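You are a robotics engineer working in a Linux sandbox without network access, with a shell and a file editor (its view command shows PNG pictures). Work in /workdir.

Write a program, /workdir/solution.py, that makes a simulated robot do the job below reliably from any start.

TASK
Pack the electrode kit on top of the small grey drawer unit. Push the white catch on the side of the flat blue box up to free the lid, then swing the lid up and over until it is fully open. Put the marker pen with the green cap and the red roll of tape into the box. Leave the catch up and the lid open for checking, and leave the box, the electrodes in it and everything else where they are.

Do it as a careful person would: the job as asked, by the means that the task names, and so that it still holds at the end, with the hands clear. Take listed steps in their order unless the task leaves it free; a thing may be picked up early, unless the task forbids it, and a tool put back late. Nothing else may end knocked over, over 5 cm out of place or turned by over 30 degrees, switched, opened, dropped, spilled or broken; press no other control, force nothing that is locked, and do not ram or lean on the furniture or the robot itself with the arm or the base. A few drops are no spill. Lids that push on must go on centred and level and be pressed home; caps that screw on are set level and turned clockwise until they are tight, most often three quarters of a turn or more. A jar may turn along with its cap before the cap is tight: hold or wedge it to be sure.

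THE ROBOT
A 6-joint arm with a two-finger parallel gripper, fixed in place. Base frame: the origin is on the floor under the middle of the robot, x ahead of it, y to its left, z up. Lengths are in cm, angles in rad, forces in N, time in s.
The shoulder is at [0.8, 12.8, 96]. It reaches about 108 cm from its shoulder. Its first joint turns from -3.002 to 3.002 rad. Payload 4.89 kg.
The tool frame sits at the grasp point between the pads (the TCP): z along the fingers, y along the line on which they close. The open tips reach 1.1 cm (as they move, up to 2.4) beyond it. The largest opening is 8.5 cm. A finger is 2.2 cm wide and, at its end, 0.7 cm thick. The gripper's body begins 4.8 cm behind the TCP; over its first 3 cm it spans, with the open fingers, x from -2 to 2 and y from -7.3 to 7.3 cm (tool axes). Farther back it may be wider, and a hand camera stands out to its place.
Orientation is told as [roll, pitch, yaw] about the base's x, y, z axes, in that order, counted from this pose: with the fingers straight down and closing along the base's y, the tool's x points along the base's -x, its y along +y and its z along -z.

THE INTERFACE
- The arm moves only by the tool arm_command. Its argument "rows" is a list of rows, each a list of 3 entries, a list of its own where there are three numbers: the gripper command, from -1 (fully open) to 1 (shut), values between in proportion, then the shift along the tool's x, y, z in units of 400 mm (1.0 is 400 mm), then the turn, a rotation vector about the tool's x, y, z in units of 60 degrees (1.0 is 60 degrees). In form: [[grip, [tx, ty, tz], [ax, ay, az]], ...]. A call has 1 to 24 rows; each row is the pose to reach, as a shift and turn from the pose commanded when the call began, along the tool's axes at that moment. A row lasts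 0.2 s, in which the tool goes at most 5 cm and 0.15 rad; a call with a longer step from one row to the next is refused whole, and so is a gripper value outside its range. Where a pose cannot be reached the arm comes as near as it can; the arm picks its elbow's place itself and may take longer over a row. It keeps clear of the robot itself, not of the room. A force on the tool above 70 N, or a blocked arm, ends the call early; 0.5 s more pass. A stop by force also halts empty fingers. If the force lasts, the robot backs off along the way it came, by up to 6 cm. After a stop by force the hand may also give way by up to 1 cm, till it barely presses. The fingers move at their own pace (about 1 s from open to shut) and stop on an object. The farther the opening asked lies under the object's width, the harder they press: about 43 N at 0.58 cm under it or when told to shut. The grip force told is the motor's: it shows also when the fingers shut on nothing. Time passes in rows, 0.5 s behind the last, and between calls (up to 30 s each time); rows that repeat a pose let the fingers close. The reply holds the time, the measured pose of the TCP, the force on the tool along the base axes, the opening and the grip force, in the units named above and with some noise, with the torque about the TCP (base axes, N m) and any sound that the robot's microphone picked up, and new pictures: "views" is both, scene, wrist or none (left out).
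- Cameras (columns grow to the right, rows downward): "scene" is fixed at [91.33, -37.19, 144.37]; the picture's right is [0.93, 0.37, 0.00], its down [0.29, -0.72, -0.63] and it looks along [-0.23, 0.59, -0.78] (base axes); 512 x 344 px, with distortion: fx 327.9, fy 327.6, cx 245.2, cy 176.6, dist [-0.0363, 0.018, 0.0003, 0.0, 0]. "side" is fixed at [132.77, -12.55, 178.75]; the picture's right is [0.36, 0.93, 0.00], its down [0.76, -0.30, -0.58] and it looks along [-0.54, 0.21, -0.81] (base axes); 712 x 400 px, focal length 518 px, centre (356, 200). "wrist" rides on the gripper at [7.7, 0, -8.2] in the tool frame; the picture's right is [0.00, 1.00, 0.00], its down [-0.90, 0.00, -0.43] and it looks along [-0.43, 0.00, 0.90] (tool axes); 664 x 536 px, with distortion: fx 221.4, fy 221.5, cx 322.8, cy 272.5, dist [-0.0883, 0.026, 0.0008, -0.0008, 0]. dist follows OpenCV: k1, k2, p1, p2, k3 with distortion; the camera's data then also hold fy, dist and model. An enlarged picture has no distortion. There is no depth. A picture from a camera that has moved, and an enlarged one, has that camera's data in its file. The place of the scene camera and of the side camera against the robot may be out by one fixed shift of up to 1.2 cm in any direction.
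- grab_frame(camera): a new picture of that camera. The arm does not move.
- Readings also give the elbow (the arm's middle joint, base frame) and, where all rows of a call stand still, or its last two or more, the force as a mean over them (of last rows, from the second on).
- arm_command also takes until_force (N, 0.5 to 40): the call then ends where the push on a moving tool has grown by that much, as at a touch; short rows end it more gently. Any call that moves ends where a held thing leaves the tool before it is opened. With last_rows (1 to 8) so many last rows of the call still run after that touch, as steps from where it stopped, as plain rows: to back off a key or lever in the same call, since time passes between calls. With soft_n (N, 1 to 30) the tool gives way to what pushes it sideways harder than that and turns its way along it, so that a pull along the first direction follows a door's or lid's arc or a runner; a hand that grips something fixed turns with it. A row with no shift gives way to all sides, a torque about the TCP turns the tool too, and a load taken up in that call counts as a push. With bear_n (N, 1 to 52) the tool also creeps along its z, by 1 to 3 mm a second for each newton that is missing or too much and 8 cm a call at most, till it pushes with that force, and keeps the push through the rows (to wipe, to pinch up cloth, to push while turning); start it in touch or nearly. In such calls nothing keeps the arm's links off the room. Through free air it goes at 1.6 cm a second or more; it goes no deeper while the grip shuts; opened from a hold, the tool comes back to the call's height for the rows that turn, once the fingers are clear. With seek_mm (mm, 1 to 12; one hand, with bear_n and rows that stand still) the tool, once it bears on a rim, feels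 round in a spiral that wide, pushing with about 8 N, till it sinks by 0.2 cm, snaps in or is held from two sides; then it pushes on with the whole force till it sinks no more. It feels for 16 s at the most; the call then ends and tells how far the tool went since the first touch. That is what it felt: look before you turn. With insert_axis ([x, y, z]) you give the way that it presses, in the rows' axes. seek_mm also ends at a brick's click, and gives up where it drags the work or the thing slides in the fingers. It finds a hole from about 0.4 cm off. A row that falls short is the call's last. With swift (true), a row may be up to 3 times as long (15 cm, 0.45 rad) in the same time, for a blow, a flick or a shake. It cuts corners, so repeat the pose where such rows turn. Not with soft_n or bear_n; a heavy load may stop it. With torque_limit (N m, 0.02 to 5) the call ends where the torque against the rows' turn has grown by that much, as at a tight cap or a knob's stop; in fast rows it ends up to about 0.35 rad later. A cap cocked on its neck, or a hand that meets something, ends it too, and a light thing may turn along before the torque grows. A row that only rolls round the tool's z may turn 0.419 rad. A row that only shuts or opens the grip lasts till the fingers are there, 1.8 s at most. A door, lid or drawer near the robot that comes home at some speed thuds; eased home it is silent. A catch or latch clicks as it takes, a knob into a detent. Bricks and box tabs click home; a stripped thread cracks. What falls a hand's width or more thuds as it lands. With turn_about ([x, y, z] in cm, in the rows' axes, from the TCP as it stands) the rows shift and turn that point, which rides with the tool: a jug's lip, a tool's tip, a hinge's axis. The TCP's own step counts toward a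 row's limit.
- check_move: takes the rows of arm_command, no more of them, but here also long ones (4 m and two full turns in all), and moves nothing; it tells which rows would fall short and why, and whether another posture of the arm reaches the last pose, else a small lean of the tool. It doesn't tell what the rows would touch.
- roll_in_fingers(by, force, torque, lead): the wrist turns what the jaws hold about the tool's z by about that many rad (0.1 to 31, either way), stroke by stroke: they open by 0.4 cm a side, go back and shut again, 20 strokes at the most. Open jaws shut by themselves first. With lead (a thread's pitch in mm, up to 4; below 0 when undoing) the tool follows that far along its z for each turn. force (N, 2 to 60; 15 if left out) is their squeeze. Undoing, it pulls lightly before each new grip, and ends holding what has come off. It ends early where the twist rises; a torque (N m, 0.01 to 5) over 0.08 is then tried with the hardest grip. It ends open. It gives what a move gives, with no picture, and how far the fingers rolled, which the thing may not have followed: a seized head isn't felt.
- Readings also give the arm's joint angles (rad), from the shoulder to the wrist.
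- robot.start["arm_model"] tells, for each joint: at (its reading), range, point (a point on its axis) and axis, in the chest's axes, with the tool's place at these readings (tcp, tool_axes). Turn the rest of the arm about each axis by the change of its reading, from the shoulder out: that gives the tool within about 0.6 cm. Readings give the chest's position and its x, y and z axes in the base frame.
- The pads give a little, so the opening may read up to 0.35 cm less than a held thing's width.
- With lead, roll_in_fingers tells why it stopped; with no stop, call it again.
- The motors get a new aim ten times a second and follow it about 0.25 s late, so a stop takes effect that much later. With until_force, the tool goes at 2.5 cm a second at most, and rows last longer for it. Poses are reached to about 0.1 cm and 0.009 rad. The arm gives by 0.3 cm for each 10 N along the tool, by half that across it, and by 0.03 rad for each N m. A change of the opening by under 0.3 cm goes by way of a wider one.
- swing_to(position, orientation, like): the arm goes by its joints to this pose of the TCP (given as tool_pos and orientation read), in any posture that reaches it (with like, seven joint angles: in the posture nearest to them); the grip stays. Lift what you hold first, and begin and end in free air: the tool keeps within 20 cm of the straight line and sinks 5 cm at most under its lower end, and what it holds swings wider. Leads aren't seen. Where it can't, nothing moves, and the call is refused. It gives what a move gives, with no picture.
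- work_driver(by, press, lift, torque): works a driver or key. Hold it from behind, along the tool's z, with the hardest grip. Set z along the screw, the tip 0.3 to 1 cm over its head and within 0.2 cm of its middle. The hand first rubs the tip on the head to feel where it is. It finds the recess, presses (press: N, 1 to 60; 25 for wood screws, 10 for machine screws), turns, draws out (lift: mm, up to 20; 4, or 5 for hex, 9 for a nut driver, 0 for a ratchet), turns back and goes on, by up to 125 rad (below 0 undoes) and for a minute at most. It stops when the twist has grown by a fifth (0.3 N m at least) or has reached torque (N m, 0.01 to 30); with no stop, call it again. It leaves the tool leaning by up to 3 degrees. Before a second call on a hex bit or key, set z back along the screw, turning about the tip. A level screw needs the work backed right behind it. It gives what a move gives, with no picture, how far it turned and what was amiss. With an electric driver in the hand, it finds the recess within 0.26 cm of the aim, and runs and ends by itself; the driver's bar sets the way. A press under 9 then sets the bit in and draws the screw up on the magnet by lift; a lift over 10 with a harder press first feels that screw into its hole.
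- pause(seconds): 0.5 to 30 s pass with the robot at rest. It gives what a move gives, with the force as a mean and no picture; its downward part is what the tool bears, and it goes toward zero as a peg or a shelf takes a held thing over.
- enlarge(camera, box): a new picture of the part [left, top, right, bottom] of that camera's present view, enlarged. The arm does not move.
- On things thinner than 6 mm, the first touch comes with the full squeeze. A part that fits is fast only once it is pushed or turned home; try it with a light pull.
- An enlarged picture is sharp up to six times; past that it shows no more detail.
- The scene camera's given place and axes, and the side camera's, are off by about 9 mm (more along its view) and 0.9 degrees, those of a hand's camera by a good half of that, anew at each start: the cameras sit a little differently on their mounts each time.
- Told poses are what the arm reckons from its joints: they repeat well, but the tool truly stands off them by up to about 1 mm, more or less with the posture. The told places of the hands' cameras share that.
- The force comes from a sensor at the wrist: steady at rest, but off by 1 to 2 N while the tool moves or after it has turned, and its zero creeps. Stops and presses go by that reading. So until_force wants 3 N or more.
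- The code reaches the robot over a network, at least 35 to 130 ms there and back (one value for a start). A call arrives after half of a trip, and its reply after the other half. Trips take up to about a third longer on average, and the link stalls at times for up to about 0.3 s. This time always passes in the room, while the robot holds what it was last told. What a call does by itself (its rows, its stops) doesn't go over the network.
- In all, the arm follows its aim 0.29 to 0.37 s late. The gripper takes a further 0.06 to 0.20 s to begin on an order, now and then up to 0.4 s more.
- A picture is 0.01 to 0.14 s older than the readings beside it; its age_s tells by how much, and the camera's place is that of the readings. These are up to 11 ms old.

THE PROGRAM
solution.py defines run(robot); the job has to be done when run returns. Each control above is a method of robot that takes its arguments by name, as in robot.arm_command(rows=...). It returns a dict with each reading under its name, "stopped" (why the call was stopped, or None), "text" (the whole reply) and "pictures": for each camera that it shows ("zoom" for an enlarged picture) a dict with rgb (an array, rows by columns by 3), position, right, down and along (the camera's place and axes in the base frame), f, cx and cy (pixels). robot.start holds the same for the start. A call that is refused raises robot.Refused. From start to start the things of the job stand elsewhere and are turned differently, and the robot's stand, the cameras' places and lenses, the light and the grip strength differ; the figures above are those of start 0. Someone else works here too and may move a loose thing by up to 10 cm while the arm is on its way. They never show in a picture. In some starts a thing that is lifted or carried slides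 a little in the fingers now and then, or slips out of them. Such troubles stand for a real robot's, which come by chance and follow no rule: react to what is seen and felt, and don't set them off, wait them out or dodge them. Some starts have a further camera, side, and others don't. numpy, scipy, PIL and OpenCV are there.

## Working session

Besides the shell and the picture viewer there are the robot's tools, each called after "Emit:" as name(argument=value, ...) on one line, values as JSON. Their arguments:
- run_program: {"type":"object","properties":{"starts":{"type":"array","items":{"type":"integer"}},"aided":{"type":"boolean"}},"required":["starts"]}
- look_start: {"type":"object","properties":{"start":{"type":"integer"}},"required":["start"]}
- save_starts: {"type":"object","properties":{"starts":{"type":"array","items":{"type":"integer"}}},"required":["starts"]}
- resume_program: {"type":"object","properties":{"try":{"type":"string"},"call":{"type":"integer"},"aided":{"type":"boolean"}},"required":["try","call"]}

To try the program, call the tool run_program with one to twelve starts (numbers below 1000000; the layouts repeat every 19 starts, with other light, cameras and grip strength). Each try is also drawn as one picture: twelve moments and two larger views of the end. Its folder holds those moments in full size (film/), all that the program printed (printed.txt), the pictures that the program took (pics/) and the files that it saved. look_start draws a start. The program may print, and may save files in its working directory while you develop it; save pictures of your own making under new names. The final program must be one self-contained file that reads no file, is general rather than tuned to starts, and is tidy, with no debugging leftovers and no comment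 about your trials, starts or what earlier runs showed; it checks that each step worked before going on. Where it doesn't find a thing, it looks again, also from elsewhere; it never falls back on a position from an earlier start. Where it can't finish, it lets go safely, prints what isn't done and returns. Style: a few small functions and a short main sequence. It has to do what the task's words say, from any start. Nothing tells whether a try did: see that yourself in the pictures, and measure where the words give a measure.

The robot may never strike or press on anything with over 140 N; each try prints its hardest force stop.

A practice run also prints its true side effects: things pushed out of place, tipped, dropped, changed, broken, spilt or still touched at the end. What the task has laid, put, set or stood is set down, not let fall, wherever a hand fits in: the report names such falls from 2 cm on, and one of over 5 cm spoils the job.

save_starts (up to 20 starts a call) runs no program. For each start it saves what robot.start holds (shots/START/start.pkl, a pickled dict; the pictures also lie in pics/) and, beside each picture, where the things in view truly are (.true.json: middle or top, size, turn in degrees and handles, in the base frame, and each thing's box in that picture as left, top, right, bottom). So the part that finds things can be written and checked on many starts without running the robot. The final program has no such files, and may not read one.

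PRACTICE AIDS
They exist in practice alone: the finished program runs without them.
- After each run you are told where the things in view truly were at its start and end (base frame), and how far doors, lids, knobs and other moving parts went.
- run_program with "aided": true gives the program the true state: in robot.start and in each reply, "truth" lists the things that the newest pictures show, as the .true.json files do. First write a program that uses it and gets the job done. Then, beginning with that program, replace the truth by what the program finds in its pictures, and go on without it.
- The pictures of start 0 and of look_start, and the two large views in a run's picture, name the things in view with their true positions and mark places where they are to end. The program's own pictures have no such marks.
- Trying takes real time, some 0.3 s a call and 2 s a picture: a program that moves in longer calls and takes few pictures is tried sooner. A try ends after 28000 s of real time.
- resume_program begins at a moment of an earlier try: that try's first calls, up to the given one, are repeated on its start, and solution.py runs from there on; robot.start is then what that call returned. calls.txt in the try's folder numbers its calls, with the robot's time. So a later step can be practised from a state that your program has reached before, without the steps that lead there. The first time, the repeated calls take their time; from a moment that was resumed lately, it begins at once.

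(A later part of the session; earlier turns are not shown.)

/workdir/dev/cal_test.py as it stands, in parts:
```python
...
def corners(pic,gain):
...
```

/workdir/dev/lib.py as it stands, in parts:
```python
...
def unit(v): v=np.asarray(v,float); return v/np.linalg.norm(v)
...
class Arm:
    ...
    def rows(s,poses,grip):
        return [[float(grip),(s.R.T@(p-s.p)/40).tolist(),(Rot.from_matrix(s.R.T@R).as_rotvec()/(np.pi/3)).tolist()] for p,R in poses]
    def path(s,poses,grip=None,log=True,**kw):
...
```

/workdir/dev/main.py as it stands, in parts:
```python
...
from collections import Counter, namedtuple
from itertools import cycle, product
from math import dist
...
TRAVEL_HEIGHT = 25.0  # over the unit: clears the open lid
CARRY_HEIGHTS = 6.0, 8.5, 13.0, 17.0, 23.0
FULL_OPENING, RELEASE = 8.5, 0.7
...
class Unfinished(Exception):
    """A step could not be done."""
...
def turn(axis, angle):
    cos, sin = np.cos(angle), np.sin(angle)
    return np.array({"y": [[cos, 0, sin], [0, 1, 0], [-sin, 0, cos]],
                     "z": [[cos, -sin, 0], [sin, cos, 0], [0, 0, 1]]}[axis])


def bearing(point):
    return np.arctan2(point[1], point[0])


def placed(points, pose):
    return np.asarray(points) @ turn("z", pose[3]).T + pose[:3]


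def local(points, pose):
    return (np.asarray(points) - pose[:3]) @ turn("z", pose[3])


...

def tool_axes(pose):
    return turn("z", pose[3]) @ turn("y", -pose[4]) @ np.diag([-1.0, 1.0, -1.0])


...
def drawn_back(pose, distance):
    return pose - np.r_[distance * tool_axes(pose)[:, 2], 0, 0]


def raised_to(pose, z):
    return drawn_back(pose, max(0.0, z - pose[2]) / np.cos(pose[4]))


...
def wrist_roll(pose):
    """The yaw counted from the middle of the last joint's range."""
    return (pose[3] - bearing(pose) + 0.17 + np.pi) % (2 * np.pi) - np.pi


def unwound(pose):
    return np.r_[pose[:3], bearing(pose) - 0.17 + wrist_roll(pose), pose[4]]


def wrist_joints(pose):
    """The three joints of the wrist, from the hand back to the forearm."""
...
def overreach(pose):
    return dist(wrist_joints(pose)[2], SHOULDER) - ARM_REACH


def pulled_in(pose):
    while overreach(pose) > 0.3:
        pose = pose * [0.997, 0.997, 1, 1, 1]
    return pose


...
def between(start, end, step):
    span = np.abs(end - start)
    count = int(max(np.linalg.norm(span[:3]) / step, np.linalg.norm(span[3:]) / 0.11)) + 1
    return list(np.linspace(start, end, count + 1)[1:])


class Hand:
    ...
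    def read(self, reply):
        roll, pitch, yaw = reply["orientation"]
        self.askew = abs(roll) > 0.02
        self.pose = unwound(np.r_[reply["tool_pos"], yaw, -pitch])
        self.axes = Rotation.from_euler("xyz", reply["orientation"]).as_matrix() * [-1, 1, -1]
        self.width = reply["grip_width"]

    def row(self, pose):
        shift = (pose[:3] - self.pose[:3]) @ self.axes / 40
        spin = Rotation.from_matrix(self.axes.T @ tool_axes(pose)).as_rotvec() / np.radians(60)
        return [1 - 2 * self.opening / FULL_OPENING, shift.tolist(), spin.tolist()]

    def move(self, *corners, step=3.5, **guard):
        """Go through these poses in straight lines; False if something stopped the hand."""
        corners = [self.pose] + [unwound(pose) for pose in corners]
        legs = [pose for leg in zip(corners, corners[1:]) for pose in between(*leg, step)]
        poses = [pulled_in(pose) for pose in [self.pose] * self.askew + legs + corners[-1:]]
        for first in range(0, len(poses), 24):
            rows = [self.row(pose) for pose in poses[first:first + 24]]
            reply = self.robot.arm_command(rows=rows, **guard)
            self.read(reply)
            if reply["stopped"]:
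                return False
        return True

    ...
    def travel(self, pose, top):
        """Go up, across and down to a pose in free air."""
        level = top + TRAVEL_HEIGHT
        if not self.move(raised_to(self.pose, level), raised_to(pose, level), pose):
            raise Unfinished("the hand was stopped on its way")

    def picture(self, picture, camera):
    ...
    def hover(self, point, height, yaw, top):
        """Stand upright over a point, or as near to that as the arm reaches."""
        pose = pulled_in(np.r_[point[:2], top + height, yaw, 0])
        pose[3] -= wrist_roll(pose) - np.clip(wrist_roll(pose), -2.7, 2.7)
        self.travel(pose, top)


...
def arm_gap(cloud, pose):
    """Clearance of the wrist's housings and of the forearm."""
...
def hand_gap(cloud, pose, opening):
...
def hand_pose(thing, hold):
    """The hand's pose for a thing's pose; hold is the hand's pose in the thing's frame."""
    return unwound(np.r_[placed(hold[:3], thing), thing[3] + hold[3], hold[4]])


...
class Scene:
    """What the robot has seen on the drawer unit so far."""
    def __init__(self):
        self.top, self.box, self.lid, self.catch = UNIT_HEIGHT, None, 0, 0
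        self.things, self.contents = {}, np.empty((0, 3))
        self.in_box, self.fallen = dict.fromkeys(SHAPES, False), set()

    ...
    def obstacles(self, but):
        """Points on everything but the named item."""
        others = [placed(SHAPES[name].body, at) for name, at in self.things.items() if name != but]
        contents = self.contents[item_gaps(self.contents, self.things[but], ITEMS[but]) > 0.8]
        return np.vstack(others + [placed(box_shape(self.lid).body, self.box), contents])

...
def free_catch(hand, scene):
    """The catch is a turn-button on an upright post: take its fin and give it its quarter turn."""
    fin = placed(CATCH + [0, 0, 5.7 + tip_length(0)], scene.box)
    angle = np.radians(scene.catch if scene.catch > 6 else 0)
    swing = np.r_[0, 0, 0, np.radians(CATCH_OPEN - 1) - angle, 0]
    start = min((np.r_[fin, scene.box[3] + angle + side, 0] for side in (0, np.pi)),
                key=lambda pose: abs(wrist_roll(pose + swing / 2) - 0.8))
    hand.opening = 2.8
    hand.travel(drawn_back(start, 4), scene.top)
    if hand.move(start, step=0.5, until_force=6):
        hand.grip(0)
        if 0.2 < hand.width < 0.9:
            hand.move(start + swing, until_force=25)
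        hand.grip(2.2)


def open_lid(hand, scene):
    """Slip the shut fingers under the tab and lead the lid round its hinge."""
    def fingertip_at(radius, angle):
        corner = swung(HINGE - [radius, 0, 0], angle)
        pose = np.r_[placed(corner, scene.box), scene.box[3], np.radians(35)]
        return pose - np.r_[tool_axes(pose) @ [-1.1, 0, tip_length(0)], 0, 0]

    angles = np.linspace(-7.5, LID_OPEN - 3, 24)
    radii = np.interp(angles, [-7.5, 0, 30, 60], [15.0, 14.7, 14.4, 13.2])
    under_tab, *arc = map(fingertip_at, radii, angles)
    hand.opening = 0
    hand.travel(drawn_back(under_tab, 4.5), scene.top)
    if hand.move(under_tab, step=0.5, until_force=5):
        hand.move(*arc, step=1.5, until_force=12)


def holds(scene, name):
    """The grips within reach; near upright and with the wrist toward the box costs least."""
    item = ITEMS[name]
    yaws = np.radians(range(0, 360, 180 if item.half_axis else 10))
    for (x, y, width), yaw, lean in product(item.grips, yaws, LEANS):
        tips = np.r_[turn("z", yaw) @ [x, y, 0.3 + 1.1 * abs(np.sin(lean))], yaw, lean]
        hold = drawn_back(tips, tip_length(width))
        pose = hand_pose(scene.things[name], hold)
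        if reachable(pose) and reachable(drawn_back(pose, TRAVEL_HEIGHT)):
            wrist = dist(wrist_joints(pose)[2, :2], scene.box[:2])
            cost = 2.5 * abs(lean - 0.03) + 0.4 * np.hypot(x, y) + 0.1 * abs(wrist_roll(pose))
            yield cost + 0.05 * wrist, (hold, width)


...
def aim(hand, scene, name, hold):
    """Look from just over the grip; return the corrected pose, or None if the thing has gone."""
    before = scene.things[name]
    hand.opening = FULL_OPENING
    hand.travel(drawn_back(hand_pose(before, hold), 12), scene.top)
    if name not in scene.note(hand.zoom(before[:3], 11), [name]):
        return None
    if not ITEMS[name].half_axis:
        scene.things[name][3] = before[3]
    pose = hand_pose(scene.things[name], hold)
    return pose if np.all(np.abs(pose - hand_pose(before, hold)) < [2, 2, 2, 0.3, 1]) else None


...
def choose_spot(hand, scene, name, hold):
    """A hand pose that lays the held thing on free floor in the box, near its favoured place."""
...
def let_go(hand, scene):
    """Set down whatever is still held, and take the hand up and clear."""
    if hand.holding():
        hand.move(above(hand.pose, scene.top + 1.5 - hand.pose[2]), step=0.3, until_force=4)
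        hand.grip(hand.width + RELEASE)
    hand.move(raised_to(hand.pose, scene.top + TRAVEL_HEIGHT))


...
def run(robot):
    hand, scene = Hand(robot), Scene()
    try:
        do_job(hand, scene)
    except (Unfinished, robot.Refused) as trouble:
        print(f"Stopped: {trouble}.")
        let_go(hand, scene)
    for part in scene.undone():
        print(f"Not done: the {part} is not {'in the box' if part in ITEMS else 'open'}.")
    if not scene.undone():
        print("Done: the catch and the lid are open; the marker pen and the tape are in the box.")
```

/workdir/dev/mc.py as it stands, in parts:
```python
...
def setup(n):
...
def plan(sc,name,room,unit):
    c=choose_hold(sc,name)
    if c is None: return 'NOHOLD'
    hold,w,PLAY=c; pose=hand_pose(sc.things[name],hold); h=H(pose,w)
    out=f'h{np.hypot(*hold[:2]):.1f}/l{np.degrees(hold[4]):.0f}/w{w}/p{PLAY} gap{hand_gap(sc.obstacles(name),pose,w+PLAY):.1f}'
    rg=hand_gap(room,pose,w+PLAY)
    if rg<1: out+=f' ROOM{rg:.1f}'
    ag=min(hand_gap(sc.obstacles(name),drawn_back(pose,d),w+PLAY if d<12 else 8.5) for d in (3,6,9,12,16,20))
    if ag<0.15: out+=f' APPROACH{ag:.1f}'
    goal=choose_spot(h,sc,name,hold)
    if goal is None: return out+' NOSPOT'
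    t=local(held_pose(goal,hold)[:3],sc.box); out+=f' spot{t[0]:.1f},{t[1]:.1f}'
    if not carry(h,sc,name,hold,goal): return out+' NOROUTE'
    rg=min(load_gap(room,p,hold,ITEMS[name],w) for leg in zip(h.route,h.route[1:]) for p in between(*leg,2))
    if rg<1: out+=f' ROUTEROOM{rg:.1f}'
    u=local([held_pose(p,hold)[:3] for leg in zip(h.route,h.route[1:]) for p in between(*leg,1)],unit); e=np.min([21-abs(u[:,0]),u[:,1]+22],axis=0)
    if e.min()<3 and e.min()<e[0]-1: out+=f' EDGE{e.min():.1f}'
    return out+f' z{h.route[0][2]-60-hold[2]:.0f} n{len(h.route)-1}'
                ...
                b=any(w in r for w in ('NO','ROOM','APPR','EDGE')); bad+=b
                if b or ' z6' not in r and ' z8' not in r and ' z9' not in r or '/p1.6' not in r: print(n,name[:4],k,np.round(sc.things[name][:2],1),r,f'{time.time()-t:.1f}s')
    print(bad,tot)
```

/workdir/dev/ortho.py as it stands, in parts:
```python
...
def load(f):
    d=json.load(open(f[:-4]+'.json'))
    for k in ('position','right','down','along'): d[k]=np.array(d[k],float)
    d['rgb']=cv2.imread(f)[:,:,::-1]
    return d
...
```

View /workdir/runs/018_start10/film.png

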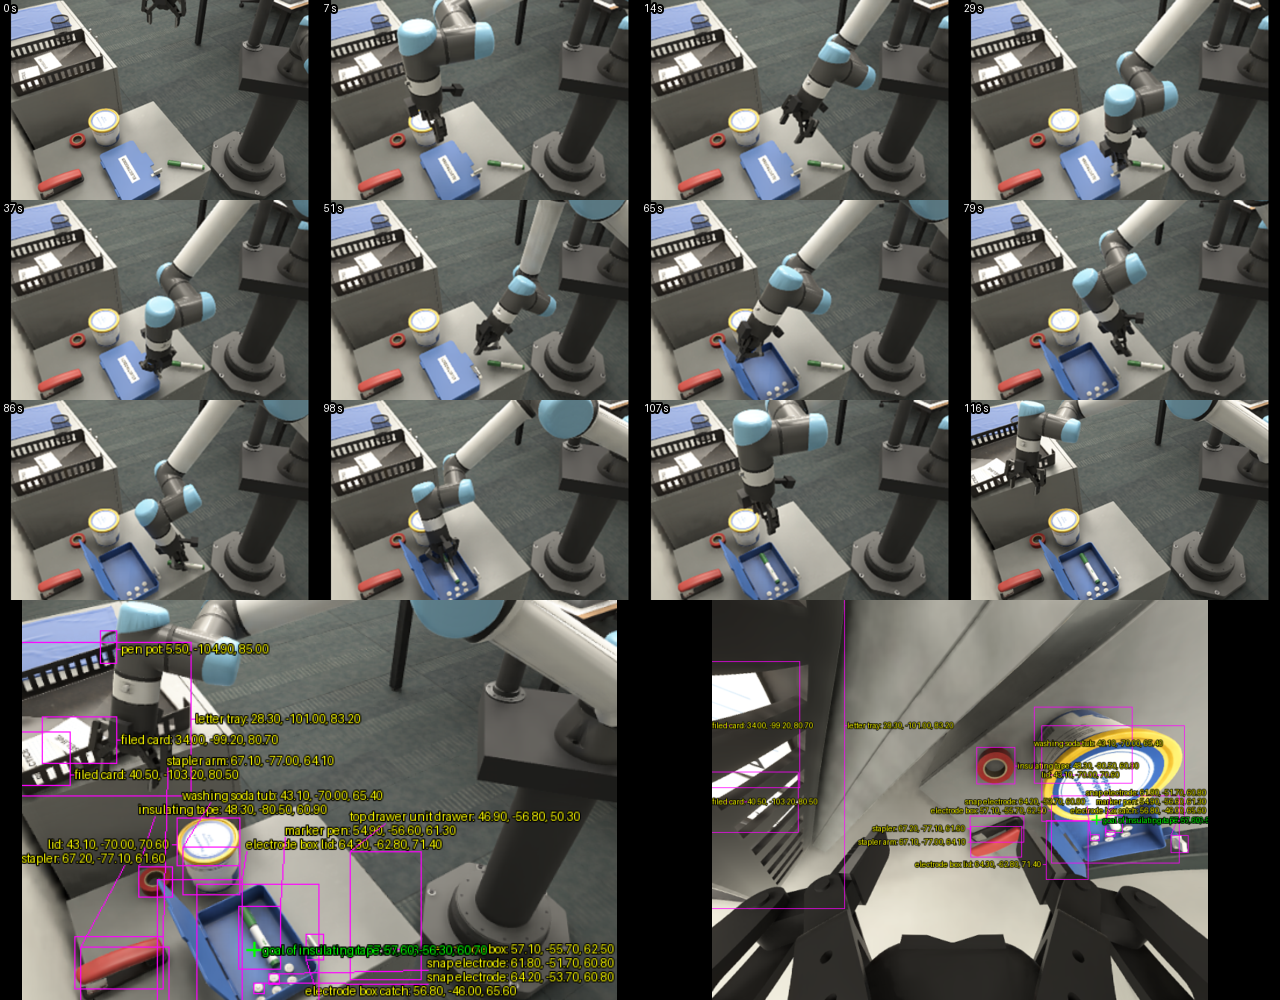

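```bash
cd /workdir/dev; python3 - <<'E'
import pickle,numpy as np
from main import *
L=pickle.load(open('layouts.pkl','rb'))
for n in range(19):
    d=L[n]; unit=np.r_[d['top drawer unit drawer']['centre'][:2],60,np.radians(-135 if n==10 else -45)]
    s=f"{n} unit{np.round(unit[:2])} "
    for k in ('electrode box','marker pen','insulating tape','washing soda tub','stapler','letter tray','pen pot'):
        if k in d: s+=f" {k[:6]}{np.round(local(d[k]['centre'],unit)[:2]).astype(int)}"
    s+=f" robot{np.round(local([0,0,0],unit)[:2]).astype(int)}"
    print(s)
print(L[10].keys()); print(L[10].get('letter tray')); print(L[3].get('letter tray'))
E
```

```text
0 unit[89.  8.]  electr[-11   6] marker[  0 -15] insula[ 12 -15] washin[12  4] staple[ 0 26] letter[42 15] robot[-57 -68]
1 unit[89.  1.]  electr[-12   1] marker[  0 -16] insula[ 13 -18] washin[16 -3] staple[ 4 19] letter[42 15] robot[-62 -63]
2 unit[82.  1.]  electr[-12  -4] marker[ -9 -14] insula[  5 -18] washin[ 8 -3] staple[-4 19] robot[-57 -58]
3 unit[82.  8.]  electr[-15   7] marker[-15 -17] insula[11 12] washin[12  1] staple[ 0 23] letter[42 15] robot[-52 -63]
4 unit[92.  4.]  electr[-9 -4] marker[ -4 -17] insula[ 12 -15] washin[15 -3] staple[ 3 19] letter[42 15] robot[-62 -68]
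5 unit[92.  4.]  electr[-8  1] marker[ -7 -14] insula[  5 -16] washin[12  2] staple[ 0 24] robot[-62 -68]
6 unit[85.  4.]  electr[-10  -1] marker[ -5 -19] insula[ 12 -16] washin[12  2] staple[ 0 24] letter[42 15] robot[-57 -63]
7 unit[85.  4.]  electr[-10   5] marker[-16 -16] insula[16 -6] washin[12  5] staple[ 0 27] letter[42 15] robot[-57 -63]
8 unit[89.  8.]  electr[-15  10] marker[-18 -11] insula[ 10 -18] washin[12 -5] staple[ 0 17] robot[-57 -68]
9 unit[92.  4.]  electr[-13  -2] marker[-14 -16] insula[ 13 -16] washin[ 7 -3] staple[-5 19] letter[42 15] robot[-62 -68]
10 unit[ 47. -57.]  electr[-8  6] marker[-15 -13] insula[16 18] washin[12  7] staple[ 0 29] letter[42 15] robot[ -7 -73]
11 unit[89.  8.]  electr[-6  1] marker[ -2 -15] insula[ 17 -15] washin[15 -3] staple[ 3 19] letter[42 15] robot[-57 -68]
12 unit[85. 12.]  electr[-6  3] marker[ -2 -14] insula[ 17 -16] washin[12  1] staple[ 0 23] letter[42 15] robot[-52 -68]
13 unit[85. -3.]  electr[-14  10] marker[ -1 -11] insula[ 11 -13] washin[12  3] staple[ 0 25] letter[42 15] robot[-62 -58]
14 unit[89.  8.]  electr[-13   9] marker[ 10 -17] insula[13 -9] washin[12  6] staple[ 0 28] letter[42 15] robot[-57 -68]
15 unit[85. 12.]  electr[-11  -1] marker[  1 -16] insula[ 17 -17] washin[10 -3] staple[-2 19] letter[42 15] robot[-52 -68]
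16 unit[89.  8.]  electr[-12  -4] marker[-15 -18] insula[ 10 -15] washin[ 8 -3] staple[-4 19] letter[42 15] robot[-57 -68]
17 unit[85.  4.]  electr[-8  3] marker[-7 -9] insula[ 16 -11] washin[12  4] staple[ 0 26] letter[42 15] robot[-57 -63]
18 unit[85.  4.]  electr[-11   0] marker[ -8 -18] insula[ 12 -15] washin[15 -3] staple[ 3 19] letter[42 15] robot[-57 -63]
dict_keys(['electrode box catch', 'electrode box lid', 'marker pen', 'electrode box', 'insulating tape', 'lid', 'washing soda tub', 'stapler arm', 'stapler', 'top drawer unit drawer', 'middle drawer unit drawer', 'snap electrode', 'filed card', 'letter tray'])
{'name': 'letter tray', 'centre': [27.6, -96.9, 83.3], 'size': [25.5, 34.5, 6.5], 'yaw': -135.0, 'tilt': 0, 'foot_top_z': [80.0, 86.5]}
{'name': 'letter tray', 'centre': [121.6, -11.3, 83.3], 'size': [25.5, 34.5, 6.5], 'yaw': -45.0, 'tilt': 0, 'foot_top_z': [80.0, 86.5]}
```

```bash
cd /workdir/dev; cp main.py main_v5.py; python3 - <<'E'
s=open('mc.py').read()
s=s.replace("""    goal=choose_spot(h,sc,name,hold)
""","""    top=raised_to(pose,60+TRAVEL_HEIGHT); hov=pulled_in(np.r_[sc.things[name][:2],90,bearing(sc.things[name]),0])
    ps=[(p,8.5) for p in between(unwound(hov),unwound(top),2)+between(top,drawn_back(pose,12),1.5)]+[(drawn_back(pose,d),w+PLAY) for d in range(0,13,2)]
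    rg=min(hand_gap(room,p,o) for p,o in ps)
    if rg<1: out+=f' WAYROOM{rg:.1f}(arm{min(arm_gap(room,p) for p,o in ps):.1f})'
    goal=choose_spot(h,sc,name,hold)
""")
s=s.replace("if b or ' z6' not in r and ' z8' not in r and ' z9' not in r or '/p1.6' not in r: print(n,name[:4],k,np.round(sc.things[name][:2],1)","if b: print(n,name[:4],k,np.round(local(sc.things[name][:3],unit)[:2],1)")
open('mc.py','w').write(s)
E
nproc; for i in "0 1 2 4" "5 6 7 8" "9 11 12 13" "14 15 16 17 18"; do (OMP_NUM_THREADS=1 python3 mc.py 12 5 $i > "/tmp/mc_${i// /_}.txt" 2>&1 &) ; done; OMP_NUM_THREADS=1 python3 mc.py 40 5 3 10; sleep 20; cat /tmp/mc_*.txt
```

```text
2
3 tape 5 [16.1 16.2] h0.7/l-21/w6.2/p1.6 gap0.2 spot2.5,-2.6 ROUTEROOM0.8 z13 n4 13.4s
3 tape 7 [17.  13.1] h2.4/l-14/w1.7/p1.6 gap0.2 spot2.5,-2.6 ROUTEROOM0.2 z13 n4 13.8s
3 tape 8 [17.2 19.4] NOHOLD 0.6s
3 tape 11 [15.9 13.7] NOHOLD 1.5s
3 tape 17 [13.1 18.8] h2.5/l-21/w1.7/p1.6 gap0.6 spot2.5,-2.6 ROUTEROOM0.6 z13 n4 9.4s
3 tape 18 [17.  17.9] h0.9/l-28/w6.2/p1.6 gap0.3 APPROACH0.1 spot2.5,-2.6 z23 n3 10.0s
3 tape 19 [15.  10.2] NOHOLD 0.9s
3 tape 22 [13.6 16.7] h0.7/l-21/w6.2/p1.6 gap0.3 spot2.5,-2.6 ROUTEROOM0.6 z13 n4 3.8s
3 tape 24 [14.9 16.9] h0.7/l-21/w6.2/p1.6 gap0.7 spot2.5,-2.6 ROUTEROOM0.6 z13 n4 4.3s
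3 tape 29 [14.7 12.7] NOHOLD 0.7s
3 tape 39 [14.3 18. ] h2.5/l-21/w1.7/p1.6 gap0.7 spot2.5,-2.6 ROUTEROOM0.6 z13 n4 3.7s
10 tape 1 [12.6 20.5] h0.2/l7/w6.2/p1.6 gap1.4 ROOM-0.8 WAYROOM-0.8(arm-0.8) spot2.5,-2.6 z13 n3 1.3s
10 tape 4 [16.1 26.7] h0.9/l28/w6.2/p1.6 gap2.5 ROOM-4.1 WAYROOM-4.1(arm-4.1) spot2.5,-2.6 z13 n3 1.6s
10 tape 6 [17.9 21.3] h0.4/l14/w6.2/p1.6 gap1.4 ROOM0.7 WAYROOM0.7(arm0.7) spot2.5,-2.6 z13 n3 1.3s
10 tape 10 [12.3 20.4] h0.2/l-7/w6.2/p1.6 gap1.6 ROOM-0.4 WAYROOM-0.4(arm-0.4) spot2.0,-2.6 z13 n3 2.0s
10 tape 11 [13.4 25.1] h0.7/l-21/w6.2/p1.6 gap2.5 ROOM-1.2 WAYROOM-1.2(arm-1.2) spot2.5,-2.6 z13 n3 1.5s
10 tape 12 [ 9.5 22.8] h0.4/l-14/w6.2/p1.6 gap1.8 ROOM0.9 WAYROOM0.7(arm0.7) spot2.5,-2.6 z13 n3 1.3s
10 tape 15 [ 8.6 24.5] h0.7/l21/w6.2/p1.6 gap2.1 ROOM-0.9 WAYROOM-1.5(arm-1.5) spot2.5,-2.6 z13 n3 1.3s
10 tape 17 [15.7 27.7] h0.9/l-28/w6.2/p1.6 gap3.3 ROOM-3.0 WAYROOM-3.0(arm-3.0) spot3.0,-2.6 z13 n3 1.7s
10 tape 18 [ 7.3 22.9] h0.7/l21/w6.2/p1.6 gap1.8 ROOM-1.2 WAYROOM-1.7(arm-1.7) spot2.5,-2.6 z13 n3 1.3s
10 tape 19 [ 6.9 20.8] h2.4/l14/w1.7/p1.6 gap2.3 ROOM0.3 WAYROOM0.1(arm0.1) spot2.5,-2.6 z13 n3 1.6s
10 tape 20 [ 8.6 22.3] h0.4/l14/w6.2/p1.6 gap1.7 ROOM0.4 WAYROOM0.2(arm0.2) spot2.5,-2.6 z13 n3 1.3s
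10 tape 21 [11.7 20.1] h0.2/l-7/w6.2/p1.6 gap1.3 ROOM-0.0 WAYROOM-0.0(arm-0.0) spot2.0,-2.6 z13 n3 1.9s
10 tape 24 [ 9.6 22.7] h0.4/l14/w6.2/p1.6 gap1.6 ROOM-0.1 WAYROOM-0.3(arm-0.3) spot2.5,-2.6 z13 n3 1.3s
10 tape 26 [12.1 20.4] h0.2/l-7/w6.2/p1.6 gap1.5 ROOM-0.2 WAYROOM-0.2(arm-0.2) spot2.0,-2.6 z13 n3 1.9s
10 tape 28 [ 8.2 23.9] h0.7/l21/w6.2/p1.6 gap2.4 ROOM-1.0 WAYROOM-1.5(arm-1.5) spot2.5,-2.6 z13 n3 1.3s
10 tape 30 [15.8 25.1] h0.7/l-21/w6.2/p1.6 gap2.8 ROOM-2.2 WAYROOM-2.2(arm-2.2) spot2.5,-2.6 z13 n3 1.6s
10 tape 31 [13.2 24.5] h0.7/l-21/w6.2/p1.6 gap1.9 ROOM-0.9 WAYROOM-0.9(arm-0.9) spot2.5,-2.6 z13 n3 1.4s
10 tape 34 [ 6.3 20.6] h2.4/l-14/w1.7/p1.6 gap1.5 WAYROOM0.8(arm0.8) spot2.0,-2.1 z13 n3 1.7s
29 160
1 mark 11 [-2.7 -8.6] NOHOLD 0.6s
1 96
17 mark 10 [-2.8 -5.1] NOHOLD 0.6s
18 mark 3 [  0.9 -17.9] h0.3/l-7/w1.7/p1.6 gap1.6 spot-2.1,-2.6 EDGE-1.9 z6 n4 0.4s
18 mark 5 [ -1.9 -14.8] h1.1/l28/w1.7/p1.6 gap1.4 spot-1.6,-2.6 EDGE2.1 z6 n3 0.5s
18 mark 11 [ -0.6 -14.8] h0.9/l21/w1.7/p1.6 gap1.6 spot-2.1,-2.6 EDGE-0.5 z6 n4 0.5s
18 tape 0 [ 12.  -15.2] h0.0/l0/w6.2/p1.6 gap2.0 spot2.5,-2.6 EDGE0.5 z6 n4 1.5s
18 tape 1 [  9.  -19.6] h0.0/l0/w6.2/p1.6 gap6.0 spot2.5,-2.6 EDGE0.5 z6 n4 1.5s
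18 tape 2 [  6.9 -12.8] h0.0/l0/w6.2/p1.6 gap1.6 spot2.5,-2.6 EDGE0.5 z6 n4 1.3s
18 tape 3 [ 18.4 -19.4] h0.0/l0/w6.2/p1.6 gap3.9 spot2.5,-2.6 EDGE0.5 z6 n4 1.8s
18 tape 4 [  8.2 -12. ] h0.2/l7/w6.2/p1.6 gap1.5 spot2.5,-2.6 EDGE-1.8 z6 n4 1.6s
18 tape 6 [  2.4 -13.1] h0.4/l14/w6.2/p1.6 gap1.8 spot2.5,-2.6 EDGE0.7 z6 n4 2.2s
18 tape 7 [  4.2 -17.6] h0.0/l0/w6.2/p1.6 gap1.9 spot2.5,-2.6 EDGE0.5 z6 n4 1.4s
18 tape 8 [  7.8 -15.4] h0.0/l0/w6.2/p1.6 gap3.5 spot2.5,-2.6 EDGE0.5 z6 n4 1.4s
18 tape 9 [  4.5 -19.5] h0.0/l0/w6.2/p1.6 gap1.9 spot2.5,-2.6 EDGE0.5 z6 n4 1.4s
18 tape 10 [ 15.5 -17.4] h0.0/l0/w6.2/p1.6 gap1.5 spot2.5,-2.6 EDGE0.5 z6 n4 1.7s
18 tape 11 [ 16.  -15.9] h0.0/l0/w6.2/p1.6 gap2.2 spot2.5,-2.6 EDGE0.5 z6 n4 1.8s
15 120
0 96
0 96
```

```bash
cd /workdir; tail -5 runs/018_start10/calls.txt | cut -c1-600; echo; tail -25 runs/018_start10/printed.txt; python3 - <<'E'
import pickle
L,am=pickle.load(open('runs/018_start10/log.pkl','rb'))
print([l for l in L if l[0]=='q'][-3:])
E
```

```text
47 106.6 s arm_command
48 106.6 s enlarge
49 110.7 s arm_command
50 110.8 s enlarge
51 116.0 s arm_command


Traceback (most recent call last):
  File "solution.py", line 813, in run
    try: _run(_Spy(robot))
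         ~~~~^^^^^^^^^^^^^
  File "solution.py", line 749, in run
    let_go(hand, scene)
    ~~~~~~^^^^^^^^^^^^^
  File "solution.py", line 713, in let_go
    hand.move(raised_to(hand.pose, scene.top + TRAVEL_HEIGHT))
    ~~~~~~~~~^^^^^^^^^^^^^^^^^^^^^^^^^^^^^^^^^^^^^^^^^^^^^^^^^
  File "solution.py", line 307, in move
    reply = self.robot.arm_command(rows=rows, **guard)
  File "solution.py", line 786, in g
    r=f(**kw); s.n+=1; s._truth(r)
Refused: row 1 steps farther than a row can; nothing moved
[('q', 47, [-1.009, 0.707, 0.0, 1.23, 1.936, 1.567, -0.232]), ('q', 49, [-1.239, 1.197, 0.0, 0.307, 1.508, 1.569, -0.209]), ('q', 51, [-1.398, 1.075, 0.0, 0.869, 2.189, 1.272, -1.403])]
```

```bash
cd /workdir/dev; python3 - <<'E'
import pickle,numpy as np
from main import *
L,am=pickle.load(open('../runs/018_start10/log.pkl','rb'))
print(am.keys() if isinstance(am,dict) else type(am))
print(am)
pose=unwound(np.r_[41.58,-84.35,81.83,0.077,0.328])
print(pose,overreach(pose),pulled_in(pose))
up=raised_to(pose,85); print(up,overreach(up),pulled_in(up))
print([ (np.round(pulled_in(p)-pose,2)) for p in between(pose,unwound(up),3.5)])
E
```

```text
dict_keys(['at', 'range', 'point', 'axis', 'slides', 'tcp', 'tool_axes'])
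{'at': [-1.54881, 0.14573, 0.0, 1.75179, 1.89717, 1.57027, -1.54881], 'range': [[-2.96706, 2.96706], [-1.65806, 1.95477], [0.0, 0.0], [0.03491, 2.86234], [-1.15192, 4.76475], [-2.96706, 2.96706], [-3.05433, 3.05433]], 'point': [[6.0, 0.0, 0.0], [19.8, 0.3, 0.0], [19.8, 0.3, 0.0], [6.84, -6.16, 42.05], [7.65, -43.28, 29.47], [20.35, -43.0, 29.47], [20.57, -52.99, 19.46]], 'axis': [[0.0, 0.0, 1.0], [0.9998, 0.022, 0.0], [0.0, 0.0, 0.0], [0.9998, 0.022, 0.0], [-0.9998, -0.022, 0.0], [-0.022, 0.9998, 0.0004], [0.0004, 0.0004, -1.0]], 'slides': [False, False, False, False, False, False, False], 'tcp': [20.58, -52.98, 5.26], 'tool_axes': [[-1.0, 0.0001, -0.0004], [0.0001, 1.0, 0.0004], [0.0004, 0.0004, -1.0]]}
[ 4.158e+01 -8.435e+01  8.183e+01  7.700e-02  3.280e-01] -1.8676420137516487 [ 4.158e+01 -8.435e+01  8.183e+01  7.700e-02  3.280e-01]
[ 4.05044715e+01 -8.44329798e+01  8.50000000e+01  7.70000000e-02
  3.28000000e-01] -1.7103910742379043 [ 4.05044715e+01 -8.44329798e+01  8.50000000e+01  7.70000000e-02
  3.28000000e-01]
[array([-1.08, -0.08,  3.17,  0.  ,  0.  ])]
```

```bash
cd /workdir/dev; python3 - <<'E'
import pickle,numpy as np
from main import *
L,am=pickle.load(open('../runs/018_start10/log.pkl','rb'))
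def fk(q):
    R=np.eye(3); t=np.zeros(3)
    for qi,at,p,a in zip(q,am['at'],am['point'],am['axis']):
        a=np.array(a); p=np.array(p)
        if not a.any(): continue
        Ri=Rotation.from_rotvec(a/np.linalg.norm(a)*(qi-at)).as_matrix()
        t=t+R@(p-Ri@p); R=R@Ri
    ax=R@np.array(am['tool_axes']).T
    return t+R@np.array(am['tcp'])+[0,0,96], Rotation.from_matrix(ax*[-1,1,-1]).as_euler('xyz')
for l in [l for l in L if l[0]=='q'][-3:]: print(l[1],*map(lambda x:np.round(x,3),fk(l[2])))
E
```

```text
47 [ 56.939 -55.598  90.061] [ 0.004  0.    -0.777]
49 [ 47.63  -79.558  89.97 ] [ 1.00e-03 -4.00e-03 -1.03e+00]
51 [ 41.556 -84.338  81.906] [-0.204 -0.328  0.076]
```

```bash
cd /workdir/dev; cat > t10.py <<'E'
from mc import *
for uv in [(16,18),(12.6,20.5),(16.1,26.7),(13.4,25.1),(8.6,24.5),(7.3,22.9),(15.8,25.1),(11.7,20.1)]:
    sc,unit,room=setup(10); sc.things['marker pen']=np.r_[placed([-2.6,-2.6,0],sc.box),sc.box[3]+np.pi/2]
    sc.things['tape'][:3]=placed([*uv,0],unit); cloud=sc.obstacles('tape'); rows=[]
    for cost,(hold,w) in holds(sc,'tape'):
        p=hand_pose(sc.things['tape'],hold); g=hand_gap(cloud,p,w+1.6)
        if g>0.15:
            j=wrist_joints(p); rows.append((2*min(g,1.5)-cost,g,hand_gap(room,p,w+1.6),w,np.degrees(hold[4]),np.degrees(wrist_roll(p)),dist(j[2,:2],sc.box[:2]),j[2,2]-60,*local(j[2],unit)[:2]))
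    rows.sort(reverse=True); print(uv,len(rows))
    np.set_printoptions(suppress=True,linewidth=150,precision=1)
    print(' best',np.array(rows[0]))
    for r in [r for r in rows if r[2]>1][:3]: print('  ok ',np.array(r))
print(local(sc.box[:3],unit),np.degrees(sc.box[3]-unit[3]))
E
OMP_NUM_THREADS=1 python3 t10.py
```

```text
(16, 18) 25
 best [ -0.2   1.2   1.4   1.7   7.  -30.3  28.6  25.8  20.3   3.4]
  ok  [ -0.2   1.2   1.4   1.7   7.  -30.3  28.6  25.8  20.3   3.4]
  ok  [ -0.5   1.2   1.4   1.7  -7.  149.7  28.6  25.8  20.3   3.4]
  ok  [ -0.9   0.9   1.3   1.7   7.  -40.2  28.6  25.9  20.4   4.1]
(12.6, 20.5) 43
 best [  1.4   1.6   2.7   6.2   7.  -21.5  27.2  25.1  19.    3.9]
  ok  [  1.4   1.6   2.7   6.2   7.  -21.5  27.2  25.1  19.    3.9]
  ok  [  1.    1.6   2.7   6.2  -7.  158.5  27.2  25.1  19.    3.9]
  ok  [  0.5   1.6   3.9   1.7   7.  -12.8  25.8  25.6  17.8   4.9]
(16.1, 26.7) 23
 best [  -0.2    2.4   -3.2    6.2  -28.  -160.2   32.1   19.4   23.4    0.5]
  ok  [ -0.4   1.    2.2   6.2  28.  -20.5  25.2  19.4  17.1   4.6]
  ok  [ -0.8   2.7   1.9   1.7 -28.  160.6  26.6  19.8  18.3   2.6]
  ok  [ -0.8   1.    2.2   6.2 -28.  159.5  25.2  19.4  17.1   4.6]
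(13.4, 25.1) 41
 best [  0.9   1.7   2.9   6.2  21.  -11.7  25.6  21.5  17.4   3.7]
  ok  [  0.9   1.7   2.9   6.2  21.  -11.7  25.6  21.5  17.4   3.7]
  ok  [ -0.1   2.1   2.9   1.7  21.  -20.7  25.9  22.1  17.5   2.8]
  ok  [  -0.3    2.8    1.4    1.7  -14.  -152.7   28.5   24.3   20.3    4.2]
(8.6, 24.5) 37
 best [   0.3    1.9   -0.4    6.2  -21.  -123.9   30.5   23.2   22.2    2.5]
  ok  [  -0.3    1.6    1.9    1.7  -14.  -162.8   27.4   24.1   19.2    3.8]
  ok  [  -0.3    2.6    1.6    1.7  -14.  -152.8   28.3   24.3   20.1    4.1]
  ok  [-0.6  1.1  3.9  1.7 14.  -3.  25.4 23.9 17.2  3.8]
(7.3, 22.9) 36
 best [ 0.5  1.8 -1.2  6.2 21.  75.5 31.2 24.5 23.   3.1]
  ok  [-0.3  1.1  4.5  1.7  7.  -3.5 25.2 25.6 17.1  5. ]
  ok  [  -0.3    1.7    1.9    1.7  -14.  -143.4   28.1   24.5   19.8    3.1]
  ok  [-0.3  1.4  1.1  1.7 14.  85.2 28.8 26.4 20.6  3.7]
(15.8, 25.1) 47
 best [  0.8   2.6   1.9   6.2  21.  -20.4  26.5  21.6  18.4   4.5]
  ok  [  0.8   2.6   1.9   6.2  21.  -20.4  26.5  21.6  18.4   4.5]
  ok  [  0.4   2.8   1.9   6.2 -21.  159.6  26.5  21.6  18.4   4.5]
  ok  [  0.1   1.2   3.4   6.2  28.  -20.5  25.   19.4  16.7   3. ]
(11.7, 20.1) 37
 best [   0.5    1.3    0.1    6.2   -7.  -121.8   29.9   25.7   21.6    2.9]
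  ok  [  0.2   0.9   3.4   6.2   7.  -22.   26.4  25.1  18.2   3.5]
  ok  [ -0.2   0.9   3.4   6.2  -7.  158.   26.4  25.1  18.2   3.5]
  ok  [ -0.6   1.1   4.4   1.7  -7.  156.8  24.9  25.7  16.8   5.3]
[-8.   7.1  0. ] 90.0
```

```bash
cd /workdir/dev; python3 - <<'E'
s=open('main.py').read()
def rep(a,b):
    global s
    assert s.count(a)==1,(a,s.count(a))
    s=s.replace(a,b)
rep("""CARRY_HEIGHTS = 6.0""","""WORK_RADIUS = 28.0  # round the box; beyond it furniture may stand higher than the unit
CARRY_HEIGHTS = 6.0""")
rep("""def tool_axes(pose):
    return turn("z", pose[3]) @ turn("y", -pose[4]) @ np.diag([-1.0, 1.0, -1.0])
""","""def tool_axes(pose, roll=0.0):
    return turn("z", pose[3]) @ turn("y", -pose[4]) @ turn("x", roll) * [-1, 1, -1]
""")
rep("""    return np.array({"y": [[cos, 0, sin], [0, 1, 0], [-sin, 0, cos]],
""","""    return np.array({"x": [[1, 0, 0], [0, cos, -sin], [0, sin, cos]],
                     "y": [[cos, 0, sin], [0, 1, 0], [-sin, 0, cos]],
""")
rep("""        roll, pitch, yaw = reply["orientation"]
        self.askew = abs(roll) > 0.02
        self.pose = unwound(np.r_[reply["tool_pos"], yaw, -pitch])
        self.axes = Rotation.from_euler("xyz", reply["orientation"]).as_matrix() * [-1, 1, -1]
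        self.width = reply["grip_width"]

    def row(self, pose):
        shift = (pose[:3] - self.pose[:3]) @ self.axes / 40
        spin = Rotation.from_matrix(self.axes.T @ tool_axes(pose)).as_rotvec() / np.radians(60)
        return [1 - 2 * self.opening / FULL_OPENING, shift.tolist(), spin.tolist()]
""","""        self.roll, pitch, yaw = reply["orientation"]
        self.pose = unwound(np.r_[reply["tool_pos"], yaw, -pitch])
        self.axes, self.width = tool_axes(self.pose, self.roll), reply["grip_width"]

    def row(self, number, pose):
        \"\"\"The row that leads to a pose; any sideways roll is taken out a little with each row.\"\"\"
        axes = tool_axes(pose, np.sign(self.roll) * max(abs(self.roll) - 0.03 * number, 0))
        shift = (pose[:3] - self.pose[:3]) @ self.axes / 40
        spin = Rotation.from_matrix(self.axes.T @ axes).as_rotvec() / np.radians(60)
        return [1 - 2 * self.opening / FULL_OPENING, shift.tolist(), spin.tolist()]
""")
rep("""        poses = [pulled_in(pose) for pose in [self.pose] * self.askew + legs + corners[-1:]]
        for first in range(0, len(poses), 24):
            rows = [self.row(pose) for pose in poses[first:first + 24]]
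""","""        poses = [pulled_in(pose) for pose in legs + corners[-1:]]
        for first in range(0, len(poses), 24):
            rows = [self.row(*row) for row in enumerate(poses[first:first + 24], 1)]
""")
rep("""        \"\"\"Go up, across and down to a pose in free air.\"\"\"
        level = top + TRAVEL_HEIGHT
        if not self.move(raised_to(self.pose, level), raised_to(pose, level), pose):
            raise Unfinished("the hand was stopped on its way")
""","""        \"\"\"Go up, across and down to a pose; False if the hand touches something going down.\"\"\"
        level = top + TRAVEL_HEIGHT
        if not self.move(raised_to(self.pose, level), raised_to(pose, level)):
            raise Unfinished("the hand was stopped on its way")
        return pose[2] >= level or self.move(pose, step=0.8, until_force=7)
""")
rep("""        self.things, self.contents = {}, np.empty((0, 3))
""","""        self.things, self.contents, self.bumps = {}, np.empty((0, 3)), []
""")
rep("""    hand.travel(drawn_back(start, 4), scene.top)
    if hand.move(start, step=0.5, until_force=6):
""","""    if hand.travel(drawn_back(start, 4), scene.top) and hand.move(start, step=0.5, until_force=6):
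""")
rep("""    hand.travel(drawn_back(under_tab, 4.5), scene.top)
    if hand.move(under_tab, step=0.5, until_force=5):
""","""    over_tab = drawn_back(under_tab, 4.5)
    if hand.travel(over_tab, scene.top) and hand.move(under_tab, step=0.5, until_force=5):
""")
rep("""    \"\"\"The grips within reach; near upright and with the wrist toward the box costs least.\"\"\"
""","""    \"\"\"The grips within reach; near upright, wrist toward the box and not yet bumped costs least.\"\"\"
""")
rep("""            yield cost + 0.05 * wrist, (hold, width)
""","""            bumps = sum(dist(pose[3:], bump[3:]) < 0.2 for bump in scene.bumps)
            yield cost + 0.05 * wrist + 1.2 * (wrist > WORK_RADIUS) + 3 * bumps, (hold, width)
""")
rep("""    \"\"\"Look from just over the grip; return the corrected pose, or None if the thing has gone.\"\"\"
""","""    \"\"\"Look from just over the grip; return the corrected pose, or None if it no longer fits.\"\"\"
""")
rep("""    hand.travel(drawn_back(hand_pose(before, hold), 12), scene.top)
    if name not in""","""    if not hand.travel(drawn_back(hand_pose(before, hold), 12), scene.top):
        scene.bumps.append(hand.pose)
        return None
    if name not in""")
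rep("""        print(f"Stopped: {trouble}.")
        let_go(hand, scene)
""","""        print(f"Stopped: {trouble}.")
        with suppress(robot.Refused):
            let_go(hand, scene)
""")
rep("""from itertools import""","""from contextlib import suppress
from itertools import""")
open('main.py','w').write(s)
E
awk 'length>100' main.py; python3 - <<'E'
import sys; sys.path.insert(0,'/workdir/dev')
from main import *
rng=np.random.default_rng(0)
for _ in range(3):
    r,p,y=rng.normal(size=3)*.5
    print(np.abs(tool_axes(np.r_[0,0,0,y,-p],r)-Rotation.from_euler('xyz',[r,p,y]).as_matrix()*[-1,1,-1]).max())
E
(OMP_NUM_THREADS=1 python3 mc.py 8 5 0 1 2 4 5 6 7 8 9 11 12 13 14 15 16 17 > /tmp/mc_rest.txt 2>&1 &); OMP_NUM_THREADS=1 python3 mc.py 40 5 10; sleep 60; cat /tmp/mc_rest.txt
```

```text
5.551115123125783e-17
2.7755575615628914e-17
1.1102230246251565e-16
10 tape 15 [11.  19.2] h2.3/l7/w1.7/p1.6 gap1.8 ROOM-1.0 WAYROOM-1.0(arm-1.0) spot2.5,-2.6 z13 n3 1.8s
10 tape 23 [10.  18.6] h2.3/l-7/w1.7/p1.6 gap1.4 ROOM-0.1 WAYROOM-0.1(arm-0.1) spot2.5,-2.6 z13 n3 2.5s
10 tape 32 [10.  18.6] h2.3/l7/w1.7/p1.6 gap1.2 ROOM-0.2 WAYROOM-0.2(arm-0.2) spot2.5,-2.6 z13 n3 2.4s
3 80
```

```bash
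cd /workdir; sleep 45; cat /tmp/mc_rest.txt; cat > dev/roll_test.py <<'E'


def run(robot):
    hand, scene = Hand.__new__(Hand), Scene()
    hand.robot, hand.opening = robot, FULL_OPENING
    hand.read(robot.start); print(hand.roll, hand.pose)
    let_go(hand, scene); print(hand.roll, hand.pose)
    hand.hover(np.array([57, -56, 60]), 30, -0.7, 60); print(hand.roll, hand.pose)
E
cat dev/main.py dev/roll_test.py > solution.py; ls runs | tail -5
```

```text
017_start16
017_start7
018_start10
018_start3
018_start6
```

Emit:
resume_program(try="018_start10", call=51, aided=true)

```text
start 10: the program ran to its end; ended at 120 s after 2 calls; force stops 1, the hardest at 94 N; side effects: filed card was pushed out of place; pen pot was pushed out of place; picture: runs/019_start10/film.png
truly, at the start (base frame, cm): electrode box catch middle [56.5, -45.9, 65.6], turned to -0.0 degrees (shut 0.0, open 90.0); electrode box lid middle [57.2, -55.8, 64.6], turned to -0.0 degrees (shut 0.0, open 105.0); marker pen middle [48.4, -37.1, 60.9], turned -84.0 degrees; electrode box middle [56.7, -55.3, 62.5], turned 45.0 degrees; insulating tape middle [48.3, -80.5, 60.9], turned 152.0 degrees; lid middle [43.1, -70.0, 70.6], turned -135.0 degrees
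truly, at the end (base frame, cm): electrode box catch middle [56.8, -46.0, 65.6], turned to 88.8 degrees (shut 0.0, open 90.0); electrode box lid middle [64.3, -62.8, 71.4], turned to 105.0 degrees (shut 0.0, open 105.0); marker pen middle [54.9, -56.6, 61.3], turned -134.0 degrees; electrode box middle [57.1, -55.7, 62.5], turned 46.0 degrees; insulating tape middle [48.3, -80.5, 60.9], turned 152.0 degrees; lid middle [43.1, -70.0, 70.6], turned -135.0 degrees; snap electrode middle [61.8, -51.7, 60.8], turned 46.0 degrees; snap electrode middle [59.5, -49.7, 60.8], turned 46.0 degrees; snap electrode middle [64.2, -53.7, 60.8], turned 46.0 degrees; snap electrode middle [61.6, -48.5, 60.8], turned 46.0 degrees; snap electrode middle [64.0, -50.5, 60.8], turned 46.0 degrees; snap electrode middle [66.3, -52.6, 60.8], turned 46.0 degrees; washing soda tub middle [43.1, -70.0, 65.4], turned -135.0 degrees; stapler arm middle [67.1, -77.0, 64.1], turned to -0.0 degrees (shut 0.0, open 9.0); stapler middle [67.2, -77.1, 61.6], turned 135.0 degrees; top drawer unit drawer middle [46.9, -56.8, 50.3], slid to 0.0 (shut 0.0, open 45.5)
truly, parts that move: electrode box catch turns from 0 (shut) to 90 (open) degrees: -0 at the start, -0 to 88.8 on the way, 88.8 at the end; electrode box lid turns from 0 (shut) to 105 (open) degrees: -0 at the start, -0 to 105 on the way, 105 at the end; stapler arm turns from 0 (shut) to 9 (open) degrees: -0 at the start, -0 to -0 on the way, -0 at the end; top drawer unit drawer slides from 0 (shut) to 455 (open) mm: 0 at the start, 0 to 0 on the way, 0 at the end; middle drawer unit drawer slides from 0 (shut) to 455 (open) mm: 0 at the start, 0 to 0 on the way, 0 at the end
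-0.203 [ 4.159e+01 -8.434e+01  8.183e+01  7.700e-02  3.280e-01]
-0.099 [ 4.048e+01 -8.455e+01  8.543e+01  7.000e-02  3.440e-01]
-0.002 [ 57.09  -56.     89.99   -0.704  -0.   ]
```

```bash
cd /workdir; while pgrep -f "mc.py 8 5" >/dev/null; do sleep 3; done; cat /tmp/mc_rest.txt; cat dev/main.py dev/shim.py > solution.py
```

```text
11 mark 2 [ 0.9 -6.6] NOHOLD 0.2s
1 256
```

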